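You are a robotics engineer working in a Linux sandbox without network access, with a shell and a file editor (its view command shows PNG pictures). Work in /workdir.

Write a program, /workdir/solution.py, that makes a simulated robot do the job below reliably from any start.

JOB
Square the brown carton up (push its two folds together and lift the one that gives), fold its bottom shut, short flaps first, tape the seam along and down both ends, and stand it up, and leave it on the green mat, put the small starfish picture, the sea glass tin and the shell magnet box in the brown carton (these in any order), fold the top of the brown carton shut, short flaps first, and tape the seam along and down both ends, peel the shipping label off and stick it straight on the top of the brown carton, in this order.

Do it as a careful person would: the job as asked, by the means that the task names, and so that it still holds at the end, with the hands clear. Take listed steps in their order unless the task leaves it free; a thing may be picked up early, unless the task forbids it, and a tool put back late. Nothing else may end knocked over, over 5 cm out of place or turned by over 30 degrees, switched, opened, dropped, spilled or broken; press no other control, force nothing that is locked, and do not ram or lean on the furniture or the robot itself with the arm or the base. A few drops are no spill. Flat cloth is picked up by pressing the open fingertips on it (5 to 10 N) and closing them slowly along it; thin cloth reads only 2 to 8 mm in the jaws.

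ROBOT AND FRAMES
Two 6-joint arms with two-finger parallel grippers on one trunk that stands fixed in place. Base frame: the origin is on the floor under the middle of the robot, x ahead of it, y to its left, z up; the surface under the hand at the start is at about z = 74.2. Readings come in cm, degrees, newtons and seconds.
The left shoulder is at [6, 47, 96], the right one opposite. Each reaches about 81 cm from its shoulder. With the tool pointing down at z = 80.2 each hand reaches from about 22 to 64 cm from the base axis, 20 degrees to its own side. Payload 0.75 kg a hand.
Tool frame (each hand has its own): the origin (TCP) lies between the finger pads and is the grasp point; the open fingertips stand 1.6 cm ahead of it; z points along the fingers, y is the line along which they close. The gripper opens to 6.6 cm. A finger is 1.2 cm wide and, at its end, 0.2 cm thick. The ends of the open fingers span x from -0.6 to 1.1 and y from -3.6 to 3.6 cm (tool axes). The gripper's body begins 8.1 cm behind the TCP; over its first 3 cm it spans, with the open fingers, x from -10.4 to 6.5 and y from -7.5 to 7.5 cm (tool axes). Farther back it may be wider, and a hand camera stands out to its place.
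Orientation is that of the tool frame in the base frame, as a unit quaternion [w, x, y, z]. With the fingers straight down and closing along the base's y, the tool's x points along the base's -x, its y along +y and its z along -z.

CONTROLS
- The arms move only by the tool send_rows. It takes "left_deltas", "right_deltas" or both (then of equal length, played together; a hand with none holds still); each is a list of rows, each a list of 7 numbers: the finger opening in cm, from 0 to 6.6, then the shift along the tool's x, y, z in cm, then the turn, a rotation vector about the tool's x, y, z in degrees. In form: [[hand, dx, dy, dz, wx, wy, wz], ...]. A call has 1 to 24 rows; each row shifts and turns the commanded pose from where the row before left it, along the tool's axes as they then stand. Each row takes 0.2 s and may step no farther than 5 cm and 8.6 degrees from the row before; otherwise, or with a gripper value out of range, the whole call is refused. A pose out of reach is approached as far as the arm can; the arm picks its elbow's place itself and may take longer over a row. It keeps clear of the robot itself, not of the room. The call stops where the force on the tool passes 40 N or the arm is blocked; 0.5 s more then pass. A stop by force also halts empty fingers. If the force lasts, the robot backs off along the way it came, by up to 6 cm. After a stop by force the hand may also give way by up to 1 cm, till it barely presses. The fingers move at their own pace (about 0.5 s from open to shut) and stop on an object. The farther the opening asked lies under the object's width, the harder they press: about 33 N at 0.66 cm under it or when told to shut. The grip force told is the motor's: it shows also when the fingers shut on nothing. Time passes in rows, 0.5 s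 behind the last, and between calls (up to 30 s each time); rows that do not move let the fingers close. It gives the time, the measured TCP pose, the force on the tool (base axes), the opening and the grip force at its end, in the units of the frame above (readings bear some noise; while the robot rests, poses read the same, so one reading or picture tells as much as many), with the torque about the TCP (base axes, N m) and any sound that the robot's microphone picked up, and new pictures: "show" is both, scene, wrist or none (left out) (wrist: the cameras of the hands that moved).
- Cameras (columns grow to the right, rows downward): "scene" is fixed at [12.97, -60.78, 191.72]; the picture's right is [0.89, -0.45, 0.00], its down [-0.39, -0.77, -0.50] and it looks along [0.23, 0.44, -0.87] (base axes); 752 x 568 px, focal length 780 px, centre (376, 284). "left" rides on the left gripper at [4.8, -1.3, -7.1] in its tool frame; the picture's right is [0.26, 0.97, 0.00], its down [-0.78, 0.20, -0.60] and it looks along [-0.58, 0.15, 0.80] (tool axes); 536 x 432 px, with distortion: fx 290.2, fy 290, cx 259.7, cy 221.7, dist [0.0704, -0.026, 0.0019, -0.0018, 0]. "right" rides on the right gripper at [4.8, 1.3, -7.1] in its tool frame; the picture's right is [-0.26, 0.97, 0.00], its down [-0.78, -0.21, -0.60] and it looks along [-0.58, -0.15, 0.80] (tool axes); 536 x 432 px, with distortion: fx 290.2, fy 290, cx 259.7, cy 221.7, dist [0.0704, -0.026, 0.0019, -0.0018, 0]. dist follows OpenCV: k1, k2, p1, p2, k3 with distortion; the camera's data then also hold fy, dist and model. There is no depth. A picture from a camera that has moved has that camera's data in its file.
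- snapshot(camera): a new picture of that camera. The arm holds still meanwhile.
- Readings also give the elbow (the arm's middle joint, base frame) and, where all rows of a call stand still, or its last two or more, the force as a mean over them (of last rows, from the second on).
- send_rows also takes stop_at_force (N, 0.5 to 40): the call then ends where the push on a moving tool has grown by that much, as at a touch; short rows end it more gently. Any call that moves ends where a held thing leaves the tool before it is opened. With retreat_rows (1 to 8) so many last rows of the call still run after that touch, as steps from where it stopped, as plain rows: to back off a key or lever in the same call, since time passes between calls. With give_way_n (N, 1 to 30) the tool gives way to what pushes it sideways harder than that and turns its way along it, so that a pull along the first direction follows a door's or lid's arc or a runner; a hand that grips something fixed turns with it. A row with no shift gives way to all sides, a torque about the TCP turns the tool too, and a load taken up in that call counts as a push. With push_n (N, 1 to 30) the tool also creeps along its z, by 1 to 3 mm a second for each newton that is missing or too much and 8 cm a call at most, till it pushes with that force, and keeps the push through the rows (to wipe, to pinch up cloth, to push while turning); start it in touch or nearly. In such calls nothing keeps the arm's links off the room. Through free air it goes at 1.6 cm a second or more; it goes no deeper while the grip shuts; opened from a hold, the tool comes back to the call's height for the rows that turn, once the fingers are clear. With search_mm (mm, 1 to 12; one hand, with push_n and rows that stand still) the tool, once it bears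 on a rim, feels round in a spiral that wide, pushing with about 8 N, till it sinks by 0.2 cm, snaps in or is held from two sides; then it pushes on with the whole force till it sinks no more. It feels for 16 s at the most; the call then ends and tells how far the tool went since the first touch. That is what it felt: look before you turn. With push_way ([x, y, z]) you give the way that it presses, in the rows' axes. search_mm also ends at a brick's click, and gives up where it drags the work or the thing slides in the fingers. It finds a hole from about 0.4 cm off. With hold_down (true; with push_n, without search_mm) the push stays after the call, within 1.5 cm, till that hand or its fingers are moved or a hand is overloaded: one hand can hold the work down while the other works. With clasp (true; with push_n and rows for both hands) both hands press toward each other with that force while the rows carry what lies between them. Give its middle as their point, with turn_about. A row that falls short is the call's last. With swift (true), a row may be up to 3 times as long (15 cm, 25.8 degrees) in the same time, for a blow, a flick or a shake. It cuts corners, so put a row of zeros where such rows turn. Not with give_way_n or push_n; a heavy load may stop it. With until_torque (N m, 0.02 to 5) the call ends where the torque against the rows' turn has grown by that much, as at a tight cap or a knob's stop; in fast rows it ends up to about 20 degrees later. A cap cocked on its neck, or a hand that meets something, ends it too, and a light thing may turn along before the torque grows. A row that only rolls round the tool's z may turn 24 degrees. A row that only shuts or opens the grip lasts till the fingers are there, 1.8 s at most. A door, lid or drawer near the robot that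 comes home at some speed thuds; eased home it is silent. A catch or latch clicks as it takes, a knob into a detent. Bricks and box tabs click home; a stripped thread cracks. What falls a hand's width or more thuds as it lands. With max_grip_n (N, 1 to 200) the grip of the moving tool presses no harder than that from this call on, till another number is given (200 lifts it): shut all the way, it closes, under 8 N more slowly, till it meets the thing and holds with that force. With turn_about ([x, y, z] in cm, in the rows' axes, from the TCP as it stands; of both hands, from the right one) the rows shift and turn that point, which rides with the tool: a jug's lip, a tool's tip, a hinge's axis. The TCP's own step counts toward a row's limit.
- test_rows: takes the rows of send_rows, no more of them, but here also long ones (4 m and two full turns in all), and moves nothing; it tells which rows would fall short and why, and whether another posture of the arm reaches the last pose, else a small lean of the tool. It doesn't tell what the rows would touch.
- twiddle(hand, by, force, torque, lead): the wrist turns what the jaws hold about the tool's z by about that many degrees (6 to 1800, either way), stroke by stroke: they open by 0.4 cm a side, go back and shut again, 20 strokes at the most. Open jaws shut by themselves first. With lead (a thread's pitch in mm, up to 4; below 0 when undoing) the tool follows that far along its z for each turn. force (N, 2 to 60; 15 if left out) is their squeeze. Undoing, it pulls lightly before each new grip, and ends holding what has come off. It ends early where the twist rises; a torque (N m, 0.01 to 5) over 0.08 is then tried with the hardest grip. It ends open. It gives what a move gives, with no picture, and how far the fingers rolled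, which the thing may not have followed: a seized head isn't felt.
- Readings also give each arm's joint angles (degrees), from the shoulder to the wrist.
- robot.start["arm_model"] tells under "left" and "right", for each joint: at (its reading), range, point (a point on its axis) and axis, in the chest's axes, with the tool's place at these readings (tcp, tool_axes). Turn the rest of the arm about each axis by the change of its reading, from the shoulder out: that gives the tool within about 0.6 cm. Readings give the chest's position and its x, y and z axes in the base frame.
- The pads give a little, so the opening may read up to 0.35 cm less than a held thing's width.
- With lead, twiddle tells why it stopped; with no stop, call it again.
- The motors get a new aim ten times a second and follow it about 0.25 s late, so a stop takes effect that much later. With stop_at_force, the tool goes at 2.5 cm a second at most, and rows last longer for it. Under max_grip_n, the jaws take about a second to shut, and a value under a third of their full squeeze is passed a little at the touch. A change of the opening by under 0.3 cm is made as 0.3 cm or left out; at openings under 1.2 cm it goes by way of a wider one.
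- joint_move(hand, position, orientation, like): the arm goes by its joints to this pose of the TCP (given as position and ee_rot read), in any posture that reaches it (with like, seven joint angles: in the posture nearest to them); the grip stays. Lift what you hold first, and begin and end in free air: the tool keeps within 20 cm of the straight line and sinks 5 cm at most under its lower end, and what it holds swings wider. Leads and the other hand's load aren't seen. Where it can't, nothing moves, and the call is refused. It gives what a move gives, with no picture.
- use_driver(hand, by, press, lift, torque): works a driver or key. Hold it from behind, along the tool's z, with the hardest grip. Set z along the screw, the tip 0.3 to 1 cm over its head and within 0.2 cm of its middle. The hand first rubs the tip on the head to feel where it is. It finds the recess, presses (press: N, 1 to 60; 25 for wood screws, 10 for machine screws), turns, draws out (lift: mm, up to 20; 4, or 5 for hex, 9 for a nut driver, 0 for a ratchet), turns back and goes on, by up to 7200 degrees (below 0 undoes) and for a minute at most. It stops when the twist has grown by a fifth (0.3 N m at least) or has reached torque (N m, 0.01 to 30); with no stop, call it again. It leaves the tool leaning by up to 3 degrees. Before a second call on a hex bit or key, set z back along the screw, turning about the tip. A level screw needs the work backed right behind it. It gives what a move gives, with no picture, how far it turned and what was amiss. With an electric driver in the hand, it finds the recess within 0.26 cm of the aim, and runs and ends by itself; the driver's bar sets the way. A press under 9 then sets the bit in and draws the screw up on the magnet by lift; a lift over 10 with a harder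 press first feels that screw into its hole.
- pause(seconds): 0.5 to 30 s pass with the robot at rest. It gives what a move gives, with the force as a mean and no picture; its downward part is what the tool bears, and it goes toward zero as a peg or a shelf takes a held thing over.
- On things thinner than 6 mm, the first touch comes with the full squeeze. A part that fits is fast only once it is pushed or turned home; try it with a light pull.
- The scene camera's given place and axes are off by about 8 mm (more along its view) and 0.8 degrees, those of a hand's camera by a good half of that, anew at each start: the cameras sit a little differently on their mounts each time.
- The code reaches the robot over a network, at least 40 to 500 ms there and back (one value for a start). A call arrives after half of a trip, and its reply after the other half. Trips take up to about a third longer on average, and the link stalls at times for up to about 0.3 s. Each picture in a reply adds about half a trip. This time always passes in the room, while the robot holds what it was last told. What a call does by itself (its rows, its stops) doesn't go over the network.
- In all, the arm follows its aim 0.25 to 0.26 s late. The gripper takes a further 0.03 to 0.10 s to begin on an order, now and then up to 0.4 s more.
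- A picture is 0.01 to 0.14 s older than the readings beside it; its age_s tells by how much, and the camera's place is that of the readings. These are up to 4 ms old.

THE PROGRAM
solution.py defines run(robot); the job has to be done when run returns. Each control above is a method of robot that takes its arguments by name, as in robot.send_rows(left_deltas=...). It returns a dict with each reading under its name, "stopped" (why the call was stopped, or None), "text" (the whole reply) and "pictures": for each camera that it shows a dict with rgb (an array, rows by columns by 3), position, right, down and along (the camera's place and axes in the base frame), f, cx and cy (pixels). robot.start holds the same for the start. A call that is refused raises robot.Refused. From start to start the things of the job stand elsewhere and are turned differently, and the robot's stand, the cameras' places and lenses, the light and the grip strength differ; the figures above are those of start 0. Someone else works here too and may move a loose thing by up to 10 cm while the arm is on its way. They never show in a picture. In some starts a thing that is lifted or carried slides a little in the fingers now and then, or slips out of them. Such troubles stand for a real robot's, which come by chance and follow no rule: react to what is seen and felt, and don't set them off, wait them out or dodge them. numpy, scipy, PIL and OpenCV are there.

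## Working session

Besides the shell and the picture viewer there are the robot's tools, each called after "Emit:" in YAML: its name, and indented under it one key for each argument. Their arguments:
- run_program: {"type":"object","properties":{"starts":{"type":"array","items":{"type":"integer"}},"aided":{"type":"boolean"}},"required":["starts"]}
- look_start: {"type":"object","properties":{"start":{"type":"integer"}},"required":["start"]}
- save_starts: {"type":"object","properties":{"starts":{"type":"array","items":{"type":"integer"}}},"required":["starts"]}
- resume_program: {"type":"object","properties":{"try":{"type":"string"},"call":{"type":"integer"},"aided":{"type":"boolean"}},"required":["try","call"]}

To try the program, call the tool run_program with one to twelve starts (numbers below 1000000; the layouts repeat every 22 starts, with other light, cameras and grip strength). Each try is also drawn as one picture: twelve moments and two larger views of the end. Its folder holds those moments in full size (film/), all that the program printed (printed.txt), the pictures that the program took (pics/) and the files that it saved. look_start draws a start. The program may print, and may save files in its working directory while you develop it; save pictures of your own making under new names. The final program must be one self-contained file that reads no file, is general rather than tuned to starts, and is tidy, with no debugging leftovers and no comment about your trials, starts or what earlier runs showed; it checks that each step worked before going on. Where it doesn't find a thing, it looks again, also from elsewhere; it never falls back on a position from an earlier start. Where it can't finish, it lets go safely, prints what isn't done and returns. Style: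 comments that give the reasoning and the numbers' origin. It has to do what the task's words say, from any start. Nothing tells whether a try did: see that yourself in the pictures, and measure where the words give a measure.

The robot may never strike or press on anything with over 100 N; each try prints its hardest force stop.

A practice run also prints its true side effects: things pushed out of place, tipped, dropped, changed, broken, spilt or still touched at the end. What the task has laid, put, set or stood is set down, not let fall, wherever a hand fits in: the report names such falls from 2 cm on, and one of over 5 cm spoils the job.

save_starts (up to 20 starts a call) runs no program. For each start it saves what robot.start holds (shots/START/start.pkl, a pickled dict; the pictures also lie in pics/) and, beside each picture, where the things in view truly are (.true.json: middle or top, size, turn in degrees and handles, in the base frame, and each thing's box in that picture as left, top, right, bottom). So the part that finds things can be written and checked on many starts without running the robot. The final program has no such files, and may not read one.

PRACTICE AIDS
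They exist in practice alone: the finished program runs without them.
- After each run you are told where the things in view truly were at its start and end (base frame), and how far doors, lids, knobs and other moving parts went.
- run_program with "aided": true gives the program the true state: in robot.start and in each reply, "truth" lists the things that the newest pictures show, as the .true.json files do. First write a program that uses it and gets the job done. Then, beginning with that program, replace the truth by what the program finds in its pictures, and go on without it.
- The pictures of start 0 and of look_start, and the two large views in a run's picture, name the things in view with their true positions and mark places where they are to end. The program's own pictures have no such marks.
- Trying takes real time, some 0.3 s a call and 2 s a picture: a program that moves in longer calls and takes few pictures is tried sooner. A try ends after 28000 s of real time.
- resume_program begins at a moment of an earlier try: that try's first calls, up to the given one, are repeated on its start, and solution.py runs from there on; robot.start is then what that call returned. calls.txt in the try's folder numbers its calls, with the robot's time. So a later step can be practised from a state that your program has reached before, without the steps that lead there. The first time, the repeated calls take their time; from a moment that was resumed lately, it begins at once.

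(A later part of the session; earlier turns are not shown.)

```bash
cd /workdir; cat src/a_geom.py src/b_arm.py
```

```text
import numpy as np
import cv2
from scipy.spatial.transform import Rotation

# ----------------------------------------------------------------------------
# Geometry.  Lengths are in cm, angles in degrees, poses are 4 x 4 matrices.
# ----------------------------------------------------------------------------
X, Y, Z = np.eye(3)
SIGNS = np.array([(a, b, c) for a in (-1, 1) for b in (-1, 1) for c in (-1, 1)])
inv = np.linalg.inv
norm = np.linalg.norm


class Trouble(Exception):
    """A step did not work."""


class Shortfall(Trouble):
    """An arm did not get where it was sent."""


def vec(*a):
    return np.array(a, float)


def unit(v):
    return np.asarray(v, float) / norm(v)


def cos(deg):
    return np.cos(np.radians(deg))


def sin(deg):
    return np.sin(np.radians(deg))


def wrap(deg, period=360):
    return (deg + period / 2) % period - period / 2


def heading(v):
    return np.degrees(np.arctan2(v[1], v[0]))


def rot(axis, deg):
    return rot_exp(unit(axis) * deg)


def rot_exp(w):
    return cv2.Rodrigues(np.radians(np.asarray(w, float)))[0]


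def rot_log(R):
    return np.degrees(Rotation.from_matrix(R).as_rotvec())


def axes(z, x=None, y=None):
    """The rotation with this z axis and with x (or y) as near to the given one as can be."""
    z = unit(z)
    x = unit(np.cross(y, z)) if x is None else unit(x - z * (x @ z))
    return np.column_stack([x, np.cross(z, x), z])


def pose(p=(0, 0, 0), R=np.eye(3)):
    M = np.eye(4)
    M[:3, :3], M[:3, 3] = R, p
    return M


def place(M, p):
    return np.asarray(p, float) @ M[:3, :3].T + M[:3, 3]


def level_pose(x, y, turn, z=0.0):
    return pose((x, y, z), rot(Z, turn))


def block(M, half):
    return place(M, SIGNS * half)


def shifted(M, d):
    return pose(M[:3, 3] + d, M[:3, :3])


def blend(A, B, t):
    return pose(A[:3, 3] * (1 - t) + B[:3, 3] * t, A[:3, :3] @ rot_exp(rot_log(A[:3, :3].T @ B[:3, :3]) * t))


def steps_between(A, B, step, turn):
    far, angle = norm(A[:3, 3] - B[:3, 3]), norm(rot_log(A[:3, :3].T @ B[:3, :3]))
    return int(max(1, np.ceil(far / step), np.ceil(angle / turn)))


def densify(paths, step, turn):
    """Fill in poses along paths of equal length, which stay in time with each other."""
    out = [[] for _ in paths]
    for i in range(len(paths[0]) - 1):
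        n = max(steps_between(p[i], p[i + 1], step, turn) for p in paths)
        for o, p in zip(out, paths):
            o += [blend(p[i], p[i + 1], k / n) for k in range(1, n + 1)]
    return out


def solve(misses, start, scale, rounds=8):
    """Gauss-Newton: the numbers that make the misses least, where misses far over scale count little."""
    p = vec(*start)
    for _ in range(rounds):
        now = misses(p)
        slopes = np.array([(misses(p + d) - now) / 1e-5 for d in 1e-5 * np.eye(len(p))])
        weighted = slopes / (1 + (now / scale) ** 2)
        p = p - np.linalg.solve(weighted @ slopes.T + 1e-9 * np.eye(len(p)), weighted @ now)
    return p


# ----------------------------------------------------------------------------
# The arms: kinematics, collision model and a planner for moves in free air.
# Link lengths and ranges are those of robot.start["arm_model"].
# ----------------------------------------------------------------------------
TABLE = 74.0
LINKS = (((0, 0, 0), Z), ((0, 0, 0), Y), ((6, 0, 30), Y), ((0, 0, 20), Z), ((0, 0, 10), Y), ((0, 0, 10.5), Z))
LOW, HIGH = vec(-175, -104, 2, -175, -105, -175), vec(175, 70, 178, 175, 126, 175)
SWEEP = vec(1, 1, 0.8, 0.35, 0.4, 0.25)  # about the cm that the hand sweeps for a degree of each joint
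GIVE = vec(0.33, 0.2, 0.22, 0.6, 0.3, 2.5)  # degrees that each joint yields to a N m (lag against torque read)
TIP = vec(0.25, 0, 1.6)  # middle of the fingertips, tool frame
PLINTH = (pose((-10, 0, 70)), vec(26, 70, 14))  # the robot's own platform


PARK = vec(-60, -15, 125, 0, 55, 0)  # beside the table, out of the scene camera's way


def tip_at(p, R):
    return pose(p - R @ TIP, R)


def pointing(toward, tilt, x):
    """Tool axes with the fingers tipped from straight down toward a level direction, and the camera's side at x."""
    return axes(toward * sin(tilt) - Z * cos(tilt), x=x)


class Arm:
    def __init__(self, name):
        self.name = name
        self.side = 1 if name == "left" else -1
        self.shoulder = vec(6, 47 * self.side, 96)
        self.signs = vec(-1, 1, 1, -1, 1, -1) if name == "left" else np.ones(6)
        self.camera = pose((4.8, -1.26 * self.side, -7.14),
                           axes((-0.577, 0.153 * self.side, 0.802), x=vec(0.256 * self.side, 0.967, 0)))
        self.adjust(np.zeros(16))
        self.q = self.q_read = self.read = self.motors = self.told = self.sent = self.force = None
        self.width = self.grip = 6.6
        self.lean, self.trim = np.zeros(6), np.zeros(6)  # see command()
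        self.push, self.point = np.zeros(3), TIP  # force to exert (base axes), and where (tool frame)
        self.weight, self.balance = 0.0, np.zeros(3)  # what the hand bears, and where (tool frame)
        self.load = np.zeros((0, 4))  # what the hand holds, as balls in the tool frame

    def adjust(self, errors):
        """Take on the calibration: what the joints' zeros, the shoulder and the camera's seat are off by."""
        self.zero = errors[:6]
        self.base = pose(self.shoulder + errors[6:9], rot_exp((*errors[9:11], 0)))
        self.mount = pose(errors[11:14], rot_exp((*errors[14:], 0))) @ self.camera

    def take_reading(self, reply):
        w, x, y, z = reply[self.name + "_ee_rot"]
        self.told = pose(reply[self.name + "_position"], Rotation.from_quat([x, y, z, w]).as_matrix())
        self.motors = np.delete(np.array(reply[self.name + "_joint angles"], float), 2)  # the third never turns
        self.q_read = self.motors + self.zero
        self.read = self.fk(self.q_read)
        self.force = np.array(reply[self.name + "_wrist_force"], float)
        self.width = reply[self.name + "_gripper_width"]

    @property
    def aim(self):
        return self.fk(self.q)

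    def frames(self, Q):
        """Origins and axes of the six joints and of the tool, for each row of joint angles."""
        A = np.radians(np.atleast_2d(Q) * self.signs)
        p, R, out = np.tile(self.base[:3, 3], (len(A), 1)), np.tile(self.base[:3, :3], (len(A), 1, 1)), []
        for k, (offset, axis) in enumerate(LINKS):
            p = p + R @ vec(*offset)
            R = R @ Rotation.from_rotvec(A[:, k:k + 1] * axis).as_matrix()
            out.append((p, R))
        return out + [(p + 9.5 * R[:, :, 2], R)]

    def fk(self, q):
        p, R = self.frames(q)[-1]
        return pose(p[0], R[0])

    def ik(self, M):
        """Both elbow-up solutions (wrist flipped or not), and the reach that is left over."""
        M = inv(self.base) @ M
        w = M[:3, 3] - 20 * M[:3, 2]
        upper, fore, kink = np.hypot(6, 30), 30.0, heading((30, 6))
        d = np.clip(norm(w), 5, upper + fore - 1e-3)
        waist = heading(w)
        bend = np.degrees(np.arccos((d * d - upper ** 2 - fore ** 2) / (2 * upper * fore)))
        lift = np.degrees(np.arccos((d * d + upper ** 2 - fore ** 2) / (2 * upper * d)))
        shoulder, elbow = heading((w[2], norm(w[:2]))) - lift - kink, bend + kink
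        W = (rot(Z, waist) @ rot(Y, shoulder + elbow)).T @ M[:3, :3]
        a, b, c = heading(W[:2, 2]), np.degrees(np.arccos(np.clip(W[2, 2], -1, 1))), heading((-W[2, 0], W[2, 1]))
        wrists = ((a, b, c), (wrap(a + 180), -b, wrap(c + 180)))
        return [vec(waist, shoulder, elbow, *t) * self.signs for t in wrists], upper + fore - norm(w)

    def lag(self):
        """How far the working point is short of its aim."""
        return place(self.aim, self.point) - place(self.read, self.point)

    def follow(self, q, path):
        """Joint angles along the path, from q on, and their least margin to a limit in degrees."""
        Q, margin = [], np.inf
        for M in path:
            options, spare = self.ik(M)
            q = min((q + wrap(s - q) for s in options), key=lambda s: np.abs(s - q).sum())
            margin = min(margin, (q - self.zero - LOW).min(), (HIGH - q + self.zero).min(), 5 * spare)
            Q.append(q)
        return np.array(Q), margin

    def posture(self, path):
        """Joint angles along a path in the wrist posture that keeps all of it in range, and their margin."""
        dense = [path[0]] + densify([path], 3, 6)[0]
        options = [self.follow(q, dense) for q in self.ik(path[0])[0]]
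        return max(options, key=lambda o: 100 * min(o[1], 8) - np.abs((o[0][0] - self.q) * SWEEP).sum())

    def room(self, path, boxes):
        """The least room in cm that a path leaves to joint limits or obstacles; the fingers may touch the table."""
        Q, margin = self.posture(path)
        return min(margin / 4, self.clearance(Q, boxes, fingers=False).min())

    def command(self, q):
        """The pose to send so that the joints come to rest at q.

        Each joint stays behind its command by its friction, on the side that it last moved to, and
        the shoulder also sags with the arm's weight.  The figures are a fit to the joint readings
        after free moves; uncorrected they come to 2 cm at full reach.  trim holds the remainder.
        """
        self.lean = np.clip(self.lean + (q - self.q) / 0.2, -1, 1)
        self.q = q
        f = self.frames(q)
        out = [(f[k][0][0] - self.shoulder) @ f[0][1][0, :, 0] for k in (2, 4, 6)]
        weight = vec(0.091, 0.1, 0.042) @ out  # N m at the shoulder, from elbow, wrist and tool
        friction = vec(0.12, 0.52 + 0.055 * weight, 0.36, 0.18, 0.2, 0.2)
        sag = vec(0, 0.145 * weight - 0.45, 0.1, 0, 0, 0)
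        at = f[6][0][0] + np.array([self.point, self.balance]) @ f[6][1][0].T
        forces = np.array([self.push, self.weight * Z])
        torque = [(R[0] @ axis) @ np.cross(at - p[0], forces).sum(0) / 100 for (p, R), (_, axis) in zip(f, LINKS)]
        motors = q - self.zero + self.lean * friction - sag + self.trim + GIVE * self.signs * torque
        return pose(self.shoulder) @ inv(self.base) @ self.fk(motors)

    def balls(self, Q):
        """Centres and radii of balls that cover fingers, gripper, cameras, load and links."""
        w = self.grip / 2
        hand = [(x, s * (w + y), z, r) for s in (-1, 1)
                for x, y, z, r in ((0.25, 0.2, 1, 0.7), (0, 0.7, -1.5, 1.2), (0, 1.3, -5, 2))]
        hand += [(0, y, -10.3, 2.6) for y in (-5, 0, 5)]
        hand += [(-7.6, 0, -10.6, 3.2), (-4, 0, -12, 2.5), (4.8, 0, -8.8, 2.4), (0, 0, -14.5, 3.6), (0, 0, -20, 4)]
        hand = np.vstack([hand, self.load])
        f = self.frames(Q)
        centres, radii = [f[6][0][:, None] + np.einsum("nij,kj->nki", f[6][1], hand[:, :3])], list(hand[:, 3])
        for a, b, shares, r in ((2, 4, (0, 0.2, 0.4, 0.6, 0.8), 4), (1, 2, (0.4, 0.7), 5)):
            centres.append(np.stack([f[a][0] * (1 - t) + f[b][0] * t for t in shares], 1))
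            radii += [r] * len(shares)
        return np.concatenate(centres, 1), np.array(radii)

    def shape(self):
        """Corners of convex parts that cover the arm as it stands: the two fingers first."""
        f = [pose(p[0], R[0]) for p, R in self.frames(self.q_read)]
        fingers = [np.vstack([block(f[6] @ pose((0.25, s * (self.width / 2 + 0.15), 1.5)), (1.0, 0.4, 0.3)),
                              block(f[6] @ pose((0, s * (self.width / 2 + 1.5), -6)), (2.8, 2.0, 0.1))]) for s in (-1, 1)]
        hand = [block(f[6] @ pose((x, 0, z)), half) for x, z, half in
                ((0, -9.5, (3.5, 8, 3.5)), (-2, -11.5, (9.5, 3.5, 4)), (0, -18, (4, 4.5, 6)))]
        return fingers + hand + [np.vstack([block(f[a], 4.5), block(f[b], 5.5)]) for a, b in ((4, 2), (2, 1))]

    def clearance(self, Q, boxes, other=None, fingers=True):
        """Free space round the arm for each row of joint angles; boxes are (pose, half sizes)."""
        P, r = self.balls(Q)
        free = (P[..., 2] - TABLE - r)[:, 0 if fingers else 6:].min(1)
        base = (pose(self.shoulder - Z * 6), vec(9, 9, 10))
        for M, half in [PLINTH, base] + boxes:
            e = np.abs((P - M[:3, 3]) @ M[:3, :3]) - half
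            gaps = norm(np.maximum(e, 0), axis=-1) + np.minimum(e.max(-1), 0) - r
            free = np.minimum(free, gaps[:, :-2 if M is base[0] else None].min(1))  # the upper arm sits on the base
        if other:
            C, s = other.balls(other.q_read)
            free = np.minimum(free, (norm(P[:, :, None] - C[0], axis=-1) - r[:, None] - s).min((1, 2)) - 1.5)
        return free


def joint_line(corners, step):
    out = [corners[0][None]]
    for a, b in zip(corners, corners[1:]):
        out.append(np.linspace(a, b, int(np.abs((b - a) * SWEEP).sum() / step) + 2)[1:])
    return np.vstack(out)


def plan(start, goal, clearance, margin=3.0):
    """Corners of a short joint path that keeps the margin, except close to its two ends."""
    ends = clearance(np.array([start, goal]))

    def is_free(corners):
        Q = joint_line(corners, 3)
        allowed = [c - 0.3 + 0.12 * np.abs((Q - q) * SWEEP).sum(1) for c, q in zip(ends, (start, goal))]
        return (clearance(Q) >= np.minimum(margin, np.minimum(*allowed))).all()

    if is_free([start, goal]):
        return [start, goal]
    rng = np.random.default_rng(0)
    for spread in (6, 12, 24, 48):
        detours = []
        for k in range(300):
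            shares = [rng.uniform(0.2, 0.8)] if k % 2 else [rng.uniform(0, 0.3), rng.uniform(0.7, 1)]
            aside = spread * (rng.normal(size=6) / np.sqrt(SWEEP) - vec(0, 1, 0, 0, 0, 0))  # upward, on average
            vias = [start + (goal - start) * t + aside + rng.normal(size=6) * spread / 2 for t in shares]
            detours.append([start] + [np.clip(q, LOW + 8, HIGH - 8) for q in vias] + [goal])
        for corners in sorted(detours, key=lambda c: norm(np.diff(c, axis=0) * SWEEP, axis=1).sum()):
            if is_free(corners):
                return corners
    raise Trouble("no free way for the arm")


class Mover:
    """Moves both arms to poses in the base frame."""

    def __init__(self, robot):
        self.robot = robot
        self.left, self.right = self.arms = Arm("left"), Arm("right")
        self.heard = ""  # the sounds since a step last cleared this
        self.take(robot.start)
        for arm in self.arms:
            arm.q = arm.q_read

    def take(self, reply):
        self.reply = reply
        self.heard += "".join(line for line in reply.get("text", "").splitlines() if line.startswith("heard"))
        for arm in self.arms:
            arm.take_reading(reply)

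    def other(self, arm):
        return self.left if arm is self.right else self.right

    def obstacles(self):
        return []

    def jump(self, arm, q):
        """Go straight to joint angles, by the joints.  False if the robot refuses that."""
        sent = arm.command(q)
        x, y, z, w = Rotation.from_matrix(sent[:3, :3]).as_quat().tolist()
        try:
            self.take(self.robot.joint_move(hand=arm.name, position=sent[:3, 3].tolist(), orientation=[w, x, y, z],
                                            like=np.insert(q - arm.zero, 2, 0).tolist()))
        except self.robot.Refused:
            return False
        arm.sent = sent
        return True

    def anchor(self, arm):
        """Rows are relative, so the commanded pose has to be known: a joint move in place sets it."""
        arm.trim, arm.sent = np.zeros(6), arm.told
        self.jump(arm, arm.q_read)

    def play(self, tracks, push=None, **options):
        """Play joint paths of equal length, {arm: rows of joint angles}; push ramps to {arm: force}."""
        arms, done, count = list(tracks), 0, len(next(iter(tracks.values())))
        ramps = {arm: np.linspace(arm.push, force, count + 1)[1:] for arm, force in (push or {}).items()}
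        while done < count:
            rows, index = {arm: [] for arm in arms}, []
            for k in range(done, count):
                if len(index) > 21:  # a call takes 24 rows, and a step may have to be split in three
                    break
                for arm, ramp in ramps.items():
                    arm.push = ramp[k]
                split = densify([[arm.sent, arm.command(tracks[arm][k])] for arm in arms], 4.9, 8.4)
                for arm, poses in zip(arms, split):
                    for M in poses:
                        D, arm.sent = inv(arm.sent) @ M, M
                        rows[arm].append([float(arm.grip), *D[:3, 3].tolist(), *rot_log(D[:3, :3]).tolist()])
                index += [k] * len(split[0])
            self.take(self.robot.send_rows(**{arm.name + "_deltas": rows[arm] for arm in arms}, **options))
            done, stopped = index[-1] + 1, self.reply["stopped"]
            if stopped:
                for arm in arms:
                    arm.q, arm.sent = arm.q_read, arm.told
                if "held thing left" not in stopped:
                    raise (Shortfall if "blocked" in stopped else Trouble)("the arm was stopped: " + stopped)
                # That stop also comes when card slips out from between open fingers; the steps check their holds.
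                done = int(np.argmin(sum(np.abs((tracks[arm][:done] - arm.q) * SWEEP).sum(1) for arm in arms))) + 1
                done = min(max(done, index[0] + 1), count - 1) if index[0] < count - 1 else count
            elif "out of reach" in self.reply["text"]:
                for arm in arms:
                    self.anchor(arm)
                if max(np.abs((arm.q - tracks[arm][done - 1]) * SWEEP).sum() for arm in arms) > 10:
                    raise Shortfall("a pose was out of reach")
                for arm in arms:
                    arm.q = tracks[arm][done - 1]

    def go(self, paths, step=2.0, turn=6.0, **options):
        """Straight moves through {arm: pose or list of poses}; step and turn are those of one row."""
        lists = [[arm.aim] + (p if isinstance(p, list) else [p]) for arm, p in paths.items()]
        tracks = {}
        for arm, path in zip(paths, densify(lists, step, turn)):
            tracks[arm], margin = arm.follow(arm.q, path)
            if margin < 0:
                raise Trouble("the path is out of the %s arm's range" % arm.name)
        self.play(tracks, **options)

    def nudge(self, arm, d, step=1.0):
        self.go({arm: shifted(arm.aim, d)}, step)

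    def settle(self, *arms, within=0.2):
        """In free air: take out what the readings show to be left of the lag."""
        for _ in range(3):
            off = [arm for arm in arms if norm(arm.read[:3, 3] - arm.aim[:3, 3]) > within]
            if not off:
                break
            for arm in off:
                miss = arm.q - arm.q_read
                arm.trim = np.clip(arm.trim + miss, -3, 3)
                arm.lean = np.clip(arm.lean + miss / 0.4, -1, 1)
            self.play({arm: [arm.q] * 2 for arm in off})

    def press(self, forces, rows=5, **options):
        self.play({arm: np.array([arm.q] * rows) for arm in forces}, forces, **options)

    def feel(self, arm, way, reach, force=3.0, step=0.4):
        """Step along a way till something pushes back; leaves the aim at the touch.  Returns how far it went."""
        first, least = arm.aim, np.inf
        for k in range(1, int(reach / step) + 1):
            self.go({arm: shifted(first, way * step * k)}, step / 2)
            against = -arm.force @ way  # the joints' friction is in this too, so only its growth counts
            lag = arm.lag() @ way
            if against < least:
                least, free_lag = against, lag
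            if against > least + force and lag > free_lag + 0.15:
                gone = step * k - (lag - free_lag)
                arm.q = arm.follow(arm.q, [shifted(first, way * gone)])[0][0]
                arm.push = arm.push + way * force
                return gone
        return None

    def set_grip(self, width, *arms, **options):
        for arm in arms:
            arm.grip = width
        self.play({arm: np.array([arm.q] * 3) for arm in arms}, **options)

    def travel(self, arm, goal, then=(), grip=None):
        """Go round all obstacles to joint angles, or to a pose in a posture that suits the poses to come."""
        if goal.ndim == 2:
            (goal, *_), margin = arm.posture([goal] + list(then))
            if margin < 0:
                raise Trouble("the path is out of the %s arm's range" % arm.name)
        arm.grip, arm.trim, boxes = arm.grip if grip is None else grip, arm.trim / 2, self.obstacles()
        for last_try in (False, False, True):
            corners = plan(arm.q, goal, lambda Q: arm.clearance(Q, boxes, self.other(arm)))
            try:
                return self.trace(arm, corners)
            except Shortfall:
                if last_try:
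                    raise

    def trace(self, arm, corners):
        """Follow straight lines between joint angles."""
        rows, step = [], 2 if arm.weight > 2 else 3.5  # far out, the shoulder cannot lift a load fast
        for leg in zip(corners, corners[1:]):
            Q = joint_line(leg, 0.6)
            p, R = arm.frames(Q)[-1]
            straight, last = np.nonzero(np.abs(Q[:, 4]) < 12)[0], 0
            for k in range(1, len(Q)):
                if len(straight) and k == straight[0] + 1:  # rows cannot steer a wrist that is nearly straight
                    self.play({arm: rows + [Q[k - 1]]})
                    rows, last = [], straight[-1] if self.jump(arm, Q[straight[-1]]) else k - 1
                if k > last and (k == len(Q) - 1 or np.trace(R[last].T @ R[k + 1]) < 1 + 2 * cos(7.3)
                                 or norm(p[k + 1] - p[last]) > step or np.abs(Q[k + 1] - Q[last]).max() > 9):
                    rows, last = rows + [Q[k]], k
        self.play({arm: rows or [corners[-1]]})

    def approach(self, paths, grip):
        """Bring the hands to the first poses of {arm: path}."""
        for arm, path in paths.items():
            self.travel(arm, path[0], path[1:], grip)
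        self.settle(*paths)

    def park(self, *arms):
        for arm in arms:
            if np.abs(arm.q - PARK).max() > 5:
                self.travel(arm, PARK)
```

```bash
cd /workdir; cat src/c_view.py src/d_things.py src/e_calib.py
```

```text
# ----------------------------------------------------------------------------
# Pictures: colour maps, and the fit of a painted model to them.
# ----------------------------------------------------------------------------
def ramp(value, low, high):
    return np.clip((value - low) / (high - low), 0, 1)


def tones(log):
    """Log colour as brightness, at half weight because shadows change it, and two ratios that they do not."""
    return log.mean(-1) / 2, log[..., 0] - log[..., 1], log[..., 2] - log[..., 1]


class View:
    """A picture, straightened to that of a pinhole camera, and the camera's pose."""

    def __init__(self, picture):
        f = picture["f"]
        self.K = np.array([[f, 0, picture["cx"]], [0, picture.get("fy", f), picture["cy"]], [0, 0, 1]])
        self.rgb = cv2.undistort(np.ascontiguousarray(picture["rgb"]), self.K, vec(*picture.get("dist", [0] * 5)))
        self.pose = pose(picture["position"], axes(picture["along"], x=vec(*picture["right"])))
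        self.clear = cv2.erode(np.float32(self.rgb.max(2) > 0), np.ones((7, 7)), borderValue=0)
        log = np.log(cv2.GaussianBlur(self.rgb.astype(np.float32), (0, 0), 0.7) + 8)
        self.shade, self.redness, self.blueness = _, red, blue = tones(log)
        # The cameras' colour casts move the ratios by under 0.1.
        self.card = ramp(red - blue, 0.2, 0.4)  # carton 0.55, tape 1.0, table and paper under 0.2
        self.orange = ramp(red - blue, 0.7, 0.9)
        self.blue = ramp(blue - red, 0.3, 0.5) * ramp(blue, 0.1, 0.18)  # the gun's hub and handle
        self.teal = ramp(-red, 0.15, 0.3) * ramp(blue, -0.09, -0.04) * ramp(-blue, -0.2, -0.13)
        green = ramp(-red - blue, 0.2, 0.45) * ramp(-blue, 0.02, 0.07)
        self.green = cv2.morphologyEx(green, cv2.MORPH_CLOSE, np.ones((5, 5)))  # across the mat's grid lines

        self.mat = np.maximum(self.green, self.card / 2)  # under the carton there may or may not be mat

    def hide(self, shapes):
        """Leave out what these parts of the robot may cover, except where it has a thing's colour."""
        coloured = np.maximum.reduce([self.card, self.green, self.blue, self.teal]) > 0.5
        self.clear *= (self.paint([(corners, 1) for corners in shapes]) == 0) | coloured

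    def pixels(self, points):
        c = place(inv(self.pose), points) @ self.K.T
        return c[..., :2] / np.maximum(c[..., 2:], 0.1)

    def at_level(self, pixels, z):
        pixels = np.asarray(pixels, float)
        rays = np.concatenate([pixels, np.ones_like(pixels[..., :1])], -1) @ (self.pose[:3, :3] @ inv(self.K)).T
        return self.pose[:3, 3] + rays * (z - self.pose[2, 3]) / np.minimum(rays[..., 2:], -1e-3)

    def sample(self, image, points, border=cv2.BORDER_CONSTANT):
        uv = self.pixels(points).astype(np.float32).reshape(-1, points.shape[-2], 2)
        out = cv2.remap(image, uv[..., 0], uv[..., 1], cv2.INTER_LINEAR, borderMode=border)
        return out.reshape(points.shape[:-1] + image.shape[2:])

    def outline(self, corners):
        """The convex outline in pixels of a set of corners, without what lies behind the camera."""
        depth = (corners - self.pose[:3, 3]) @ self.pose[:3, 2] - 3
        if depth.min() < 0:
            i, k = np.nonzero((depth[:, None] > 0) & (depth < 0))
            cuts = corners[i] + (corners[k] - corners[i]) * (depth[i] / (depth[i] - depth[k]))[:, None]
            corners = np.vstack([corners[depth > 0], cuts])
        return cv2.convexHull(self.pixels(corners).astype(np.float32))[:, 0] if len(corners) else np.zeros((1, 2))

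    def paint(self, parts, corner=(0, 0), size=None, scale=1.0):
        """The number of the last of the parts, (corners, number), that covers each pixel of a window."""
        image = np.zeros(size or self.clear.shape, np.uint8)
        for corners, number in parts:
            points = (self.outline(corners) + 0.5 - corner) * scale - 0.5
            cv2.fillPoly(image, [np.round(points * 16).astype(np.int32)], number, shift=4)
        return image

    def search(self, kind, centre, reach, turns, cell, hidden=False):
        """Correlate a thing's pattern with the picture seen from above: the best (x, y, turn) and its score."""
        image = np.dstack([getattr(self, name) for name in kind.maps])
        shown = (self.clear > 0) & np.logical_not(hidden)
        image = np.where(shown[..., None], image, np.median(image[shown], 0)).astype(np.float32)
        pattern, corner = kind.pattern(cell)
        spare, best = int(reach / cell), (None, -np.inf)
        xs, ys = (corner[k] + cell * np.arange(-spare, pattern.shape[1 - k] + spare) for k in (0, 1))
        spots = np.stack(np.meshgrid(xs, ys, [kind.level]), -1)[:, :, 0]
        for turn in turns:
            M = level_pose(*centre[:2], turn)
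            seen = cv2.GaussianBlur(self.sample(image, place(M, spots), cv2.BORDER_REPLICATE), (0, 0), 0.2 / cell)
            gain = cv2.matchTemplate(seen, pattern, cv2.TM_CCOEFF) / ((pattern - pattern.mean((0, 1))) ** 2).sum()
            likeness = cv2.matchTemplate(seen, pattern, cv2.TM_CCOEFF_NORMED) ** 2 + 1e-6
            score = 2 * gain * likeness / (likeness + gain ** 2)  # 1 only for the same pattern at the same contrast
            row, column = np.unravel_index(score.argmax(), score.shape)
            if score.max() > best[1]:
                best = vec(*place(M, cell * vec(column - spare, row - spare, 0))[:2], turn), score.max()
        return best

    def find(self, kind, centre, reach, hidden):
        """The pose of a thing within reach of centre, or None if it is not there or not fully in the picture."""
        rough, _ = self.search(kind, centre, reach, kind.turns, 0.4, hidden)
        fine, self.score = self.search(kind, rough, 1.2, rough[2] + np.arange(-7, 7.1, 1), 0.1, hidden)
        corners = np.vstack([corners for corners, _ in kind.at(level_pose(*fine))])
        if self.score < 0.6 or self.sample(self.clear, corners[None]).mean() < 0.7:
            return None
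        return level_pose(*fine)

    def match(self, maps, parts_of, start, spread, levels=(8, 4, 2, 1)):
        """Fit the numbers of a model, known to about spread, so that its parts 1, 2... cover maps 1, 2...

        Gauss-Newton on blurred pictures, from coarse to fine.  Returns the numbers and the share of
        the model's visible area that agrees with the picture.
        """
        p, spread, shape = vec(*start), vec(*spread), np.array(self.clear.shape[::-1])

        def corners(p):
            return np.clip(self.pixels(np.vstack([c for c, _ in parts_of(p)])), -shape, 2 * shape)

        for level in levels:
            at = corners(p)
            low = np.clip(at.min(0) - 5 * level - 3, 0, shape - 8).astype(int)
            size = np.maximum((np.minimum(at.max(0) + 5 * level + 3, shape) - low) // level, 1).astype(int)
            window = np.s_[low[1]:low[1] + size[1] * level, low[0]:low[0] + size[0] * level]

            def shrink(image):
                return cv2.GaussianBlur(cv2.resize(image, tuple(size), interpolation=cv2.INTER_AREA), (0, 0), 1)

            def painted(p):
                image = self.paint(parts_of(p), low, (3 * size[1], 3 * size[0]), 3 / level)
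                return np.array([shrink(np.float32(image == k + 1)) for k in range(len(maps))])

            care = shrink(self.clear[window])
            seen = np.array([shrink((m * self.clear)[window]) for m in maps]) / np.maximum(care, 0.05)
            nudges = [d / 100 for d in np.diag(spread)]
            nudges = [d * min(100, level / max(norm(corners(p + d) - at, axis=1).mean(), 1e-6)) / 2 for d in nudges]
            for _ in range(8):
                model = painted(p)
                slopes = np.array([((painted(p + d) - painted(p - d)) * care).ravel() / (2 * d.sum()) for d in nudges])
                weight = 0.5 * level ** 2  # at full size this trusts each 15 px of outline to 0.7 px
                step = np.linalg.solve(weight * slopes @ slopes.T + np.diag(spread ** -2),
                                       weight * slopes @ ((seen - model) * care).ravel() + (start - p) / spread ** 2)
                p = p + step
                if (np.abs(step) < 0.2 * np.sum(nudges, 0)).all():
                    break
        self.misfit = float((np.abs(seen - model) * care).sum() * level ** 2)
        return p, float((np.minimum(seen, model) * care).sum() / max((model * care).sum(), 20))


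# ----------------------------------------------------------------------------
# The things of the job, as measured in pictures of them.
# ----------------------------------------------------------------------------
MAT = 74.2  # height of the mat's top
HALF_LONG, HALF_SHORT, HALF_WALL, FLAP, CARD = 11.0, 7.5, 4.8, 7.45, 0.35


def slab(xs, ys, zs):
    return np.array([(x, y, z) for x in xs for y in ys for z in np.atleast_1d(zs)], float)


def drum(x, y, radius, zs):
    return np.array([(x + radius * cos(a), y + radius * sin(a), z) for a in range(0, 360, 15) for z in np.atleast_1d(zs)])


def box(xs, ys, top, M=np.eye(4)):
    """An obstacle that stands on the table: its pose and half sizes."""
    low, high = vec(xs[0], ys[0], TABLE), vec(xs[1], ys[1], top)
    return M @ pose((low + high) / 2), (high - low) / 2


class Kind:
    """A thing's looks: convex parts, each with the values that it has in the named maps of a View.

    Its frame lies on the floor, so z is the height that a part has while the thing is on the table.
    Without maps the values are colours, for a light in which the table reads 150.
    """

    def __init__(self, name, level, parts, boxes=(), maps=None, turns=range(0, 360, 10)):
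        self.name, self.level, self.parts, self.boxes, self.turns = name, level, parts, boxes, turns
        self.maps = maps or ("shade", "redness", "blueness")
        self.values = [v if maps else tones(np.log(vec(*v) / 150)) for _, v in parts]

    def at(self, M):
        return [(place(M, corners), int(np.argmax(v)) + 1) for corners, v in self.parts]

    def pattern(self, cell):
        """The thing from above with a rim of table round it, and the place of the first pixel."""
        corners = np.vstack([c[:, :2] for c, _ in self.parts])
        low, size = corners.min(0) - 0.8, np.round((np.ptp(corners, axis=0) + 1.6) / cell).astype(int) + 1
        image = np.zeros((4 * size[1], 4 * size[0], len(self.maps)), np.float32)
        for (c, _), value in zip(self.parts, self.values):
            outline = cv2.convexHull(np.float32((c[:, :2] - low) / cell * 4 + 1.5))
            cv2.fillPoly(image, [np.round(outline * 16).astype(np.int32)], [float(v) for v in value], shift=4)
        return cv2.GaussianBlur(cv2.resize(image, tuple(size), interpolation=cv2.INTER_AREA), (0, 0), 0.2 / cell), low


WHITE = (205, 200, 198)
GREEN_MAT = Kind("green mat", MAT, [(slab((-15, 15), (-22, 22), MAT), [1])], maps=["mat"], turns=range(-30, 31, 3))
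FLAT_CARTON = Kind("carton", 75, [(slab((-18.7, 18.7), (-12.3, 12.3), 75), [1])], maps=["card"], turns=range(-180, 0, 3))
TIN = Kind("sea glass tin", 77.6, [(drum(0, 0, 2.7, 77.6), WHITE), (drum(0, 0, 2.4, 77.6), (95, 160, 170))],
           [box((-2.5, 2.5), (-2.5, 2.5), 77.6)], turns=[0])
MAGNETS = Kind("shell magnet box", 77.2,
               [(slab((-4, 4), (-2.5, 2.5), 77.2), WHITE), (slab((-4, 4), (-2.5, -1), 77.2), (125, 168, 175)),
                (slab((-3.3, 3.3), (0.5, 1.3), 77.2), (150, 148, 148))], [box((-4, 4), (-2.5, 2.5), 77.2)])
PICTURE = Kind("starfish picture", 76.6,  # sky, sea, surf, sand, the starfish and a piece of glass
               [(slab((-5, 5), ys, 76.6), colour) for ys, colour in (((1.2, 2.6), (185, 198, 205)), (
                   (-0.7, 1.2), (140, 178, 190)), ((-1.8, -0.7), WHITE), ((-2.6, -1.8), (220, 200, 170)))]
               + [(place(level_pose(2.3, 0.1, a), slab((0, 2), (-0.5, 0.5), 76.6)), (205, 175, 140)) for a in range(10, 360, 72)]
               + [(drum(-2.8, -0.7, 0.9, 76.6), (135, 188, 165))],
               [box((-5, 5), (-2.6, 2.6), 77.2)])
# x runs from the handle to the roll; the roll's axis is upright while the gun lies on the table.
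GUN = Kind("tape gun", 79, [(slab((-15.35, -2.2), (-2.7, -0.7), (75.8, 77.9)), (1, 0)),
                            (drum(3.9, 0.8, 5.4, (74.6, 79.4)), (0, 1)), (drum(3.9, 0.8, 3.7, 79.6), (1, 0))],
           [box((-15.5, 0), (-3, -0.4), 78.2), box((6, 15.5), (-6.5, 2), 80)]
           + [box((-5.4, 5.4), (-2.7, 2.7), 80, level_pose(3.9, 0.8, a)) for a in (0, 60, 120)], maps=["blue", "orange"])
# The label on its feeder; its end with the bar code stands free from x = -5.7 to -2.2.
LABEL = Kind("shipping label", 81.5,
             [(slab((-2.2, 8), (-5.7, 5.7), 81.5), (65, 65, 78)), (slab((-5.7, 5.7), (-3.8, 3.8), 81.5), WHITE),
              (slab((-4.4, -2.3), (-2.9, 2.9), 81.5), (135, 133, 131)), (slab((-0.8, 0.3), (-3.1, 3.1), 81.5), (190, 150, 145))],
             [box((-2.4, 8.6), (-6, 6), 81.6), box((-5.7, 0), (-3.8, 3.8), 81.6)])
ITEMS = (PICTURE, MAGNETS, TIN)


class Carton:
    """The carton's state.  Its frame has x along the long walls and z toward the flaps that are worked on.

    It lies on a long wall (flat at skew 2, square at 90), or stands on its top flaps, or on its bottom.
    flaps are the angles of the short (-x, +x) and the long flaps (-y, +y): 0 is straight, 90 is shut.
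    """

    def __init__(self, stance, x, y, turn, skew=90, flaps=(0, 0, 0, 0)):
        self.stance, self.x, self.y, self.turn, self.skew, self.flaps = stance, x, y, turn, skew, tuple(flaps)

    def but(self, **changes):
        return Carton(**{**vars(self), **changes})

    def changed(self, p):
        """With x, y, turn, skew and perhaps the flaps changed by these amounts."""
        flaps = np.add(self.flaps, p[4:]) if len(p) > 4 else self.flaps
        return Carton(self.stance, self.x + p[0], self.y + p[1], self.turn + p[2], self.skew + p[3], flaps)

    def squared(self, skew):
        """Opened to this skew while its lower wall stays where it is."""
        return self.changed((*self.frame[:2, 0] * HALF_SHORT * (cos(skew) - cos(self.skew)), 0, skew - self.skew))

    @property
    def frame(self):
        if self.stance == "lying":
            return level_pose(self.x, self.y, self.turn, MAT + CARD + HALF_SHORT * sin(self.skew)) @ pose(R=rot(X, 90))
        foot = FLAP + 0.15 if self.stance == "on flaps" else CARD / 2
        return level_pose(self.x, self.y, self.turn, MAT + foot + HALF_WALL)

    @property
    def rim(self):
        return self.frame @ pose(Z * HALF_WALL)

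    def parts(self):
        across, frame, parts = vec(cos(self.skew), sin(self.skew), 0), self.frame, []
        sides = [(s * HALF_LONG * X, across * HALF_SHORT, s * np.cross(across, Z)) for s in (-1, 1)]
        sides += [(s * HALF_SHORT * across, X * HALF_LONG, s * Y) for s in (-1, 1)]
        for (middle, along, out), angle in zip(sides, self.flaps):
            spans = [(middle - Z * HALF_WALL, Z * 2 * HALF_WALL, out)]
            spans += [(middle + Z * HALF_WALL, (Z * cos(angle) - out * sin(angle)) * FLAP, out * cos(angle) + Z * sin(angle))]
            spans += [(middle - Z * HALF_WALL, -out * FLAP, -Z) if self.stance == "on bottom" else
                      (middle - Z * HALF_WALL, -Z * FLAP, out)]
            for foot, span, face in spans:
                corners = foot + out * CARD / 2 + (SIGNS + (0, 1, 0)) @ np.array([along, span / 2, face * CARD / 2])
                parts.append((place(frame, corners), 2))
        return parts

    def bounds(self):
        corners = place(inv(self.frame), np.vstack([c for c, _ in self.parts()]))
        low, high = corners.min(0), corners.max(0)
        return self.frame @ pose((low + high) / 2), (high - low) / 2


# ----------------------------------------------------------------------------
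# Calibration.  The hands lie degrees off their readings because the joints'
# zeros are off.  The mat's 2 cm grid shows where a hand's camera truly is, so a
# few pictures of it give those errors, and with them the hands' places to 1 mm.
# ----------------------------------------------------------------------------
ARM_DOUBT = vec(1, 0.5, 0.5, 2.5, 1.8, 2.5, 0.6, 0.3, 0.25, 0.3, 0.3, 0.4, 0.4, 0.25, 0.4, 0.4)  # for Arm.adjust
MAT_DOUBT = vec(2, 2, 1)


def read_grid(view, mat, carton):
    """Rays to the grid's lines, the axis across each line and its place on that axis; None if unclear."""
    shade = cv2.GaussianBlur(np.log(view.rgb[..., 0].astype(np.float32) + 8), (0, 0), 0.8)
    green = cv2.morphologyEx(np.float32(view.green > 0.5), cv2.MORPH_CLOSE, np.ones((9, 9)))
    slope = cv2.Sobel(shade, -1, 1, 0) + 1j * cv2.Sobel(shade, -1, 0, 1)
    real, imaginary, total = (cv2.GaussianBlur(np.float32(a), (0, 0), 2)
                              for a in ((slope ** 2).real, (slope ** 2).imag, abs(slope) ** 2))
    on_line = (cv2.morphologyEx(shade, cv2.MORPH_TOPHAT, np.ones((7, 7))) > 0.2) & (np.hypot(real, imaginary) > 0.8 * total)
    row, column = np.nonzero(on_line & (cv2.erode(green, np.ones((7, 7))) > 0))
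    if len(row) < 500:
        return None
    some = np.linspace(0, len(row) - 1, 1500).astype(int)
    row, column, each = row[some], column[some], np.arange(len(some))
    angle = np.arctan2(imaginary[row, column], real[row, column]) / 2
    rays = np.column_stack([column, row, np.ones(len(row))]) @ inv(view.K).T
    normals = np.cross(rays, np.column_stack([-np.sin(angle), np.cos(angle), 0 * angle]))
    normals /= norm(normals, axis=1)[:, None]

    # The lines' directions give the camera's turn, their spacing its height and their phase its place in a cell.
    top = shifted(mat, MAT * Z)
    guess = inv(top) @ view.pose
    R = guess[:3, :3]
    for scale in (0.1, 0.03):
        across = 1 - np.abs(normals @ R.T)[:, :2].argmin(1)
        R = rot_exp(solve(lambda w: (normals @ (rot_exp(w) @ R).T)[each, 1 - across], np.zeros(3), scale)) @ R
    down = rays @ R.T
    offsets, heights = down[each, across] / -down[:, 2], guess[2, 3] + np.arange(-2.5, 2.5, 0.04)
    waves = np.array([[np.exp(1j * np.pi * h * offsets[across == k]).sum() for k in (0, 1)] for h in heights])
    best = np.abs(waves).sum(1).argmax()
    first = vec(*(guess[:2, 3] + wrap(-np.angle(waves[best]) / np.pi - guess[:2, 3], 2)), heights[best], 0, 0, 0)

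    def camera(p):
        return pose(p[:3], rot_exp(p[3:]) @ R)

    def misses(p):
        at, pixel = on_grid(camera(p), rays, across)
        return wrap(at, 2) / pixel

    fit = solve(misses, first, 1.5, 15)
    good = np.abs(misses(fit)) < 2.5
    if good.mean() < 0.8 or min((across[good] == k).sum() for k in (0, 1)) < 150:
        return None

    # Which cell it is, the edges of mat and carton tell.
    parts, wrong = GREEN_MAT.at(mat) + carton.parts(), {}
    for cell in [(dx, dy, 0) for dx in range(-6, 7, 2) for dy in range(-6, 7, 2)]:
        view.pose = top @ pose(cell) @ camera(fit)
        model = view.paint(parts)
        wrong[cell] = ((((model == 1) != (green > 0)) | (model == 2) & (view.card < 0.5)) * view.clear).sum()
    cell, second = sorted(wrong, key=wrong.get)[:2]
    if wrong[second] < wrong[cell] + 1200:
        return None
    at, _ = on_grid(pose(cell) @ camera(fit), rays, across)
    return rays[good][::4], across[good][::4], 2 * np.round(at[good][::4] / 2)


def on_grid(camera, rays, across):
    """Where rays meet the mat, on the given axes, and the size of a pixel there."""
    down = rays @ camera[:3, :3].T
    far = -camera[2, 3] / down[:, 2]
    return camera[across, 3] + far * down[np.arange(len(rays)), across], far / 290


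def calibrate(arms, sightings, mat):
    """Adjust the arms to sightings, (arm, motors, *read_grid()); returns the mat's pose and those that fit."""
    def apply(p):
        for arm, errors in zip(arms, p[3:].reshape(2, -1)):
            arm.adjust(errors * ARM_DOUBT)
        x, y, turn = p[:3] * MAT_DOUBT
        return mat @ level_pose(x, y, turn)

    def misses(p):
        to_mat, out = inv(shifted(apply(p), MAT * Z)), []
        for arm, motors, rays, across, lines in sightings:
            at, pixel = on_grid(to_mat @ arm.fk(motors + arm.zero) @ arm.mount, rays, across)
            out.append((at - lines) / pixel)
        return out

    while True:
        # A picture's pixels share their errors, so each counts as uncertain by 4 px.
        p = solve(lambda p: np.concatenate([np.concatenate(misses(p)) / 4, p]), np.zeros(35), 5, 5)
        rough = [np.abs(m).mean() for m in misses(p)]
        if max(rough) < 1.6 or len(sightings) < 4:
            return apply(p), sightings
        sightings = [s for s, r in zip(sightings, rough) if r < max(rough)]
```

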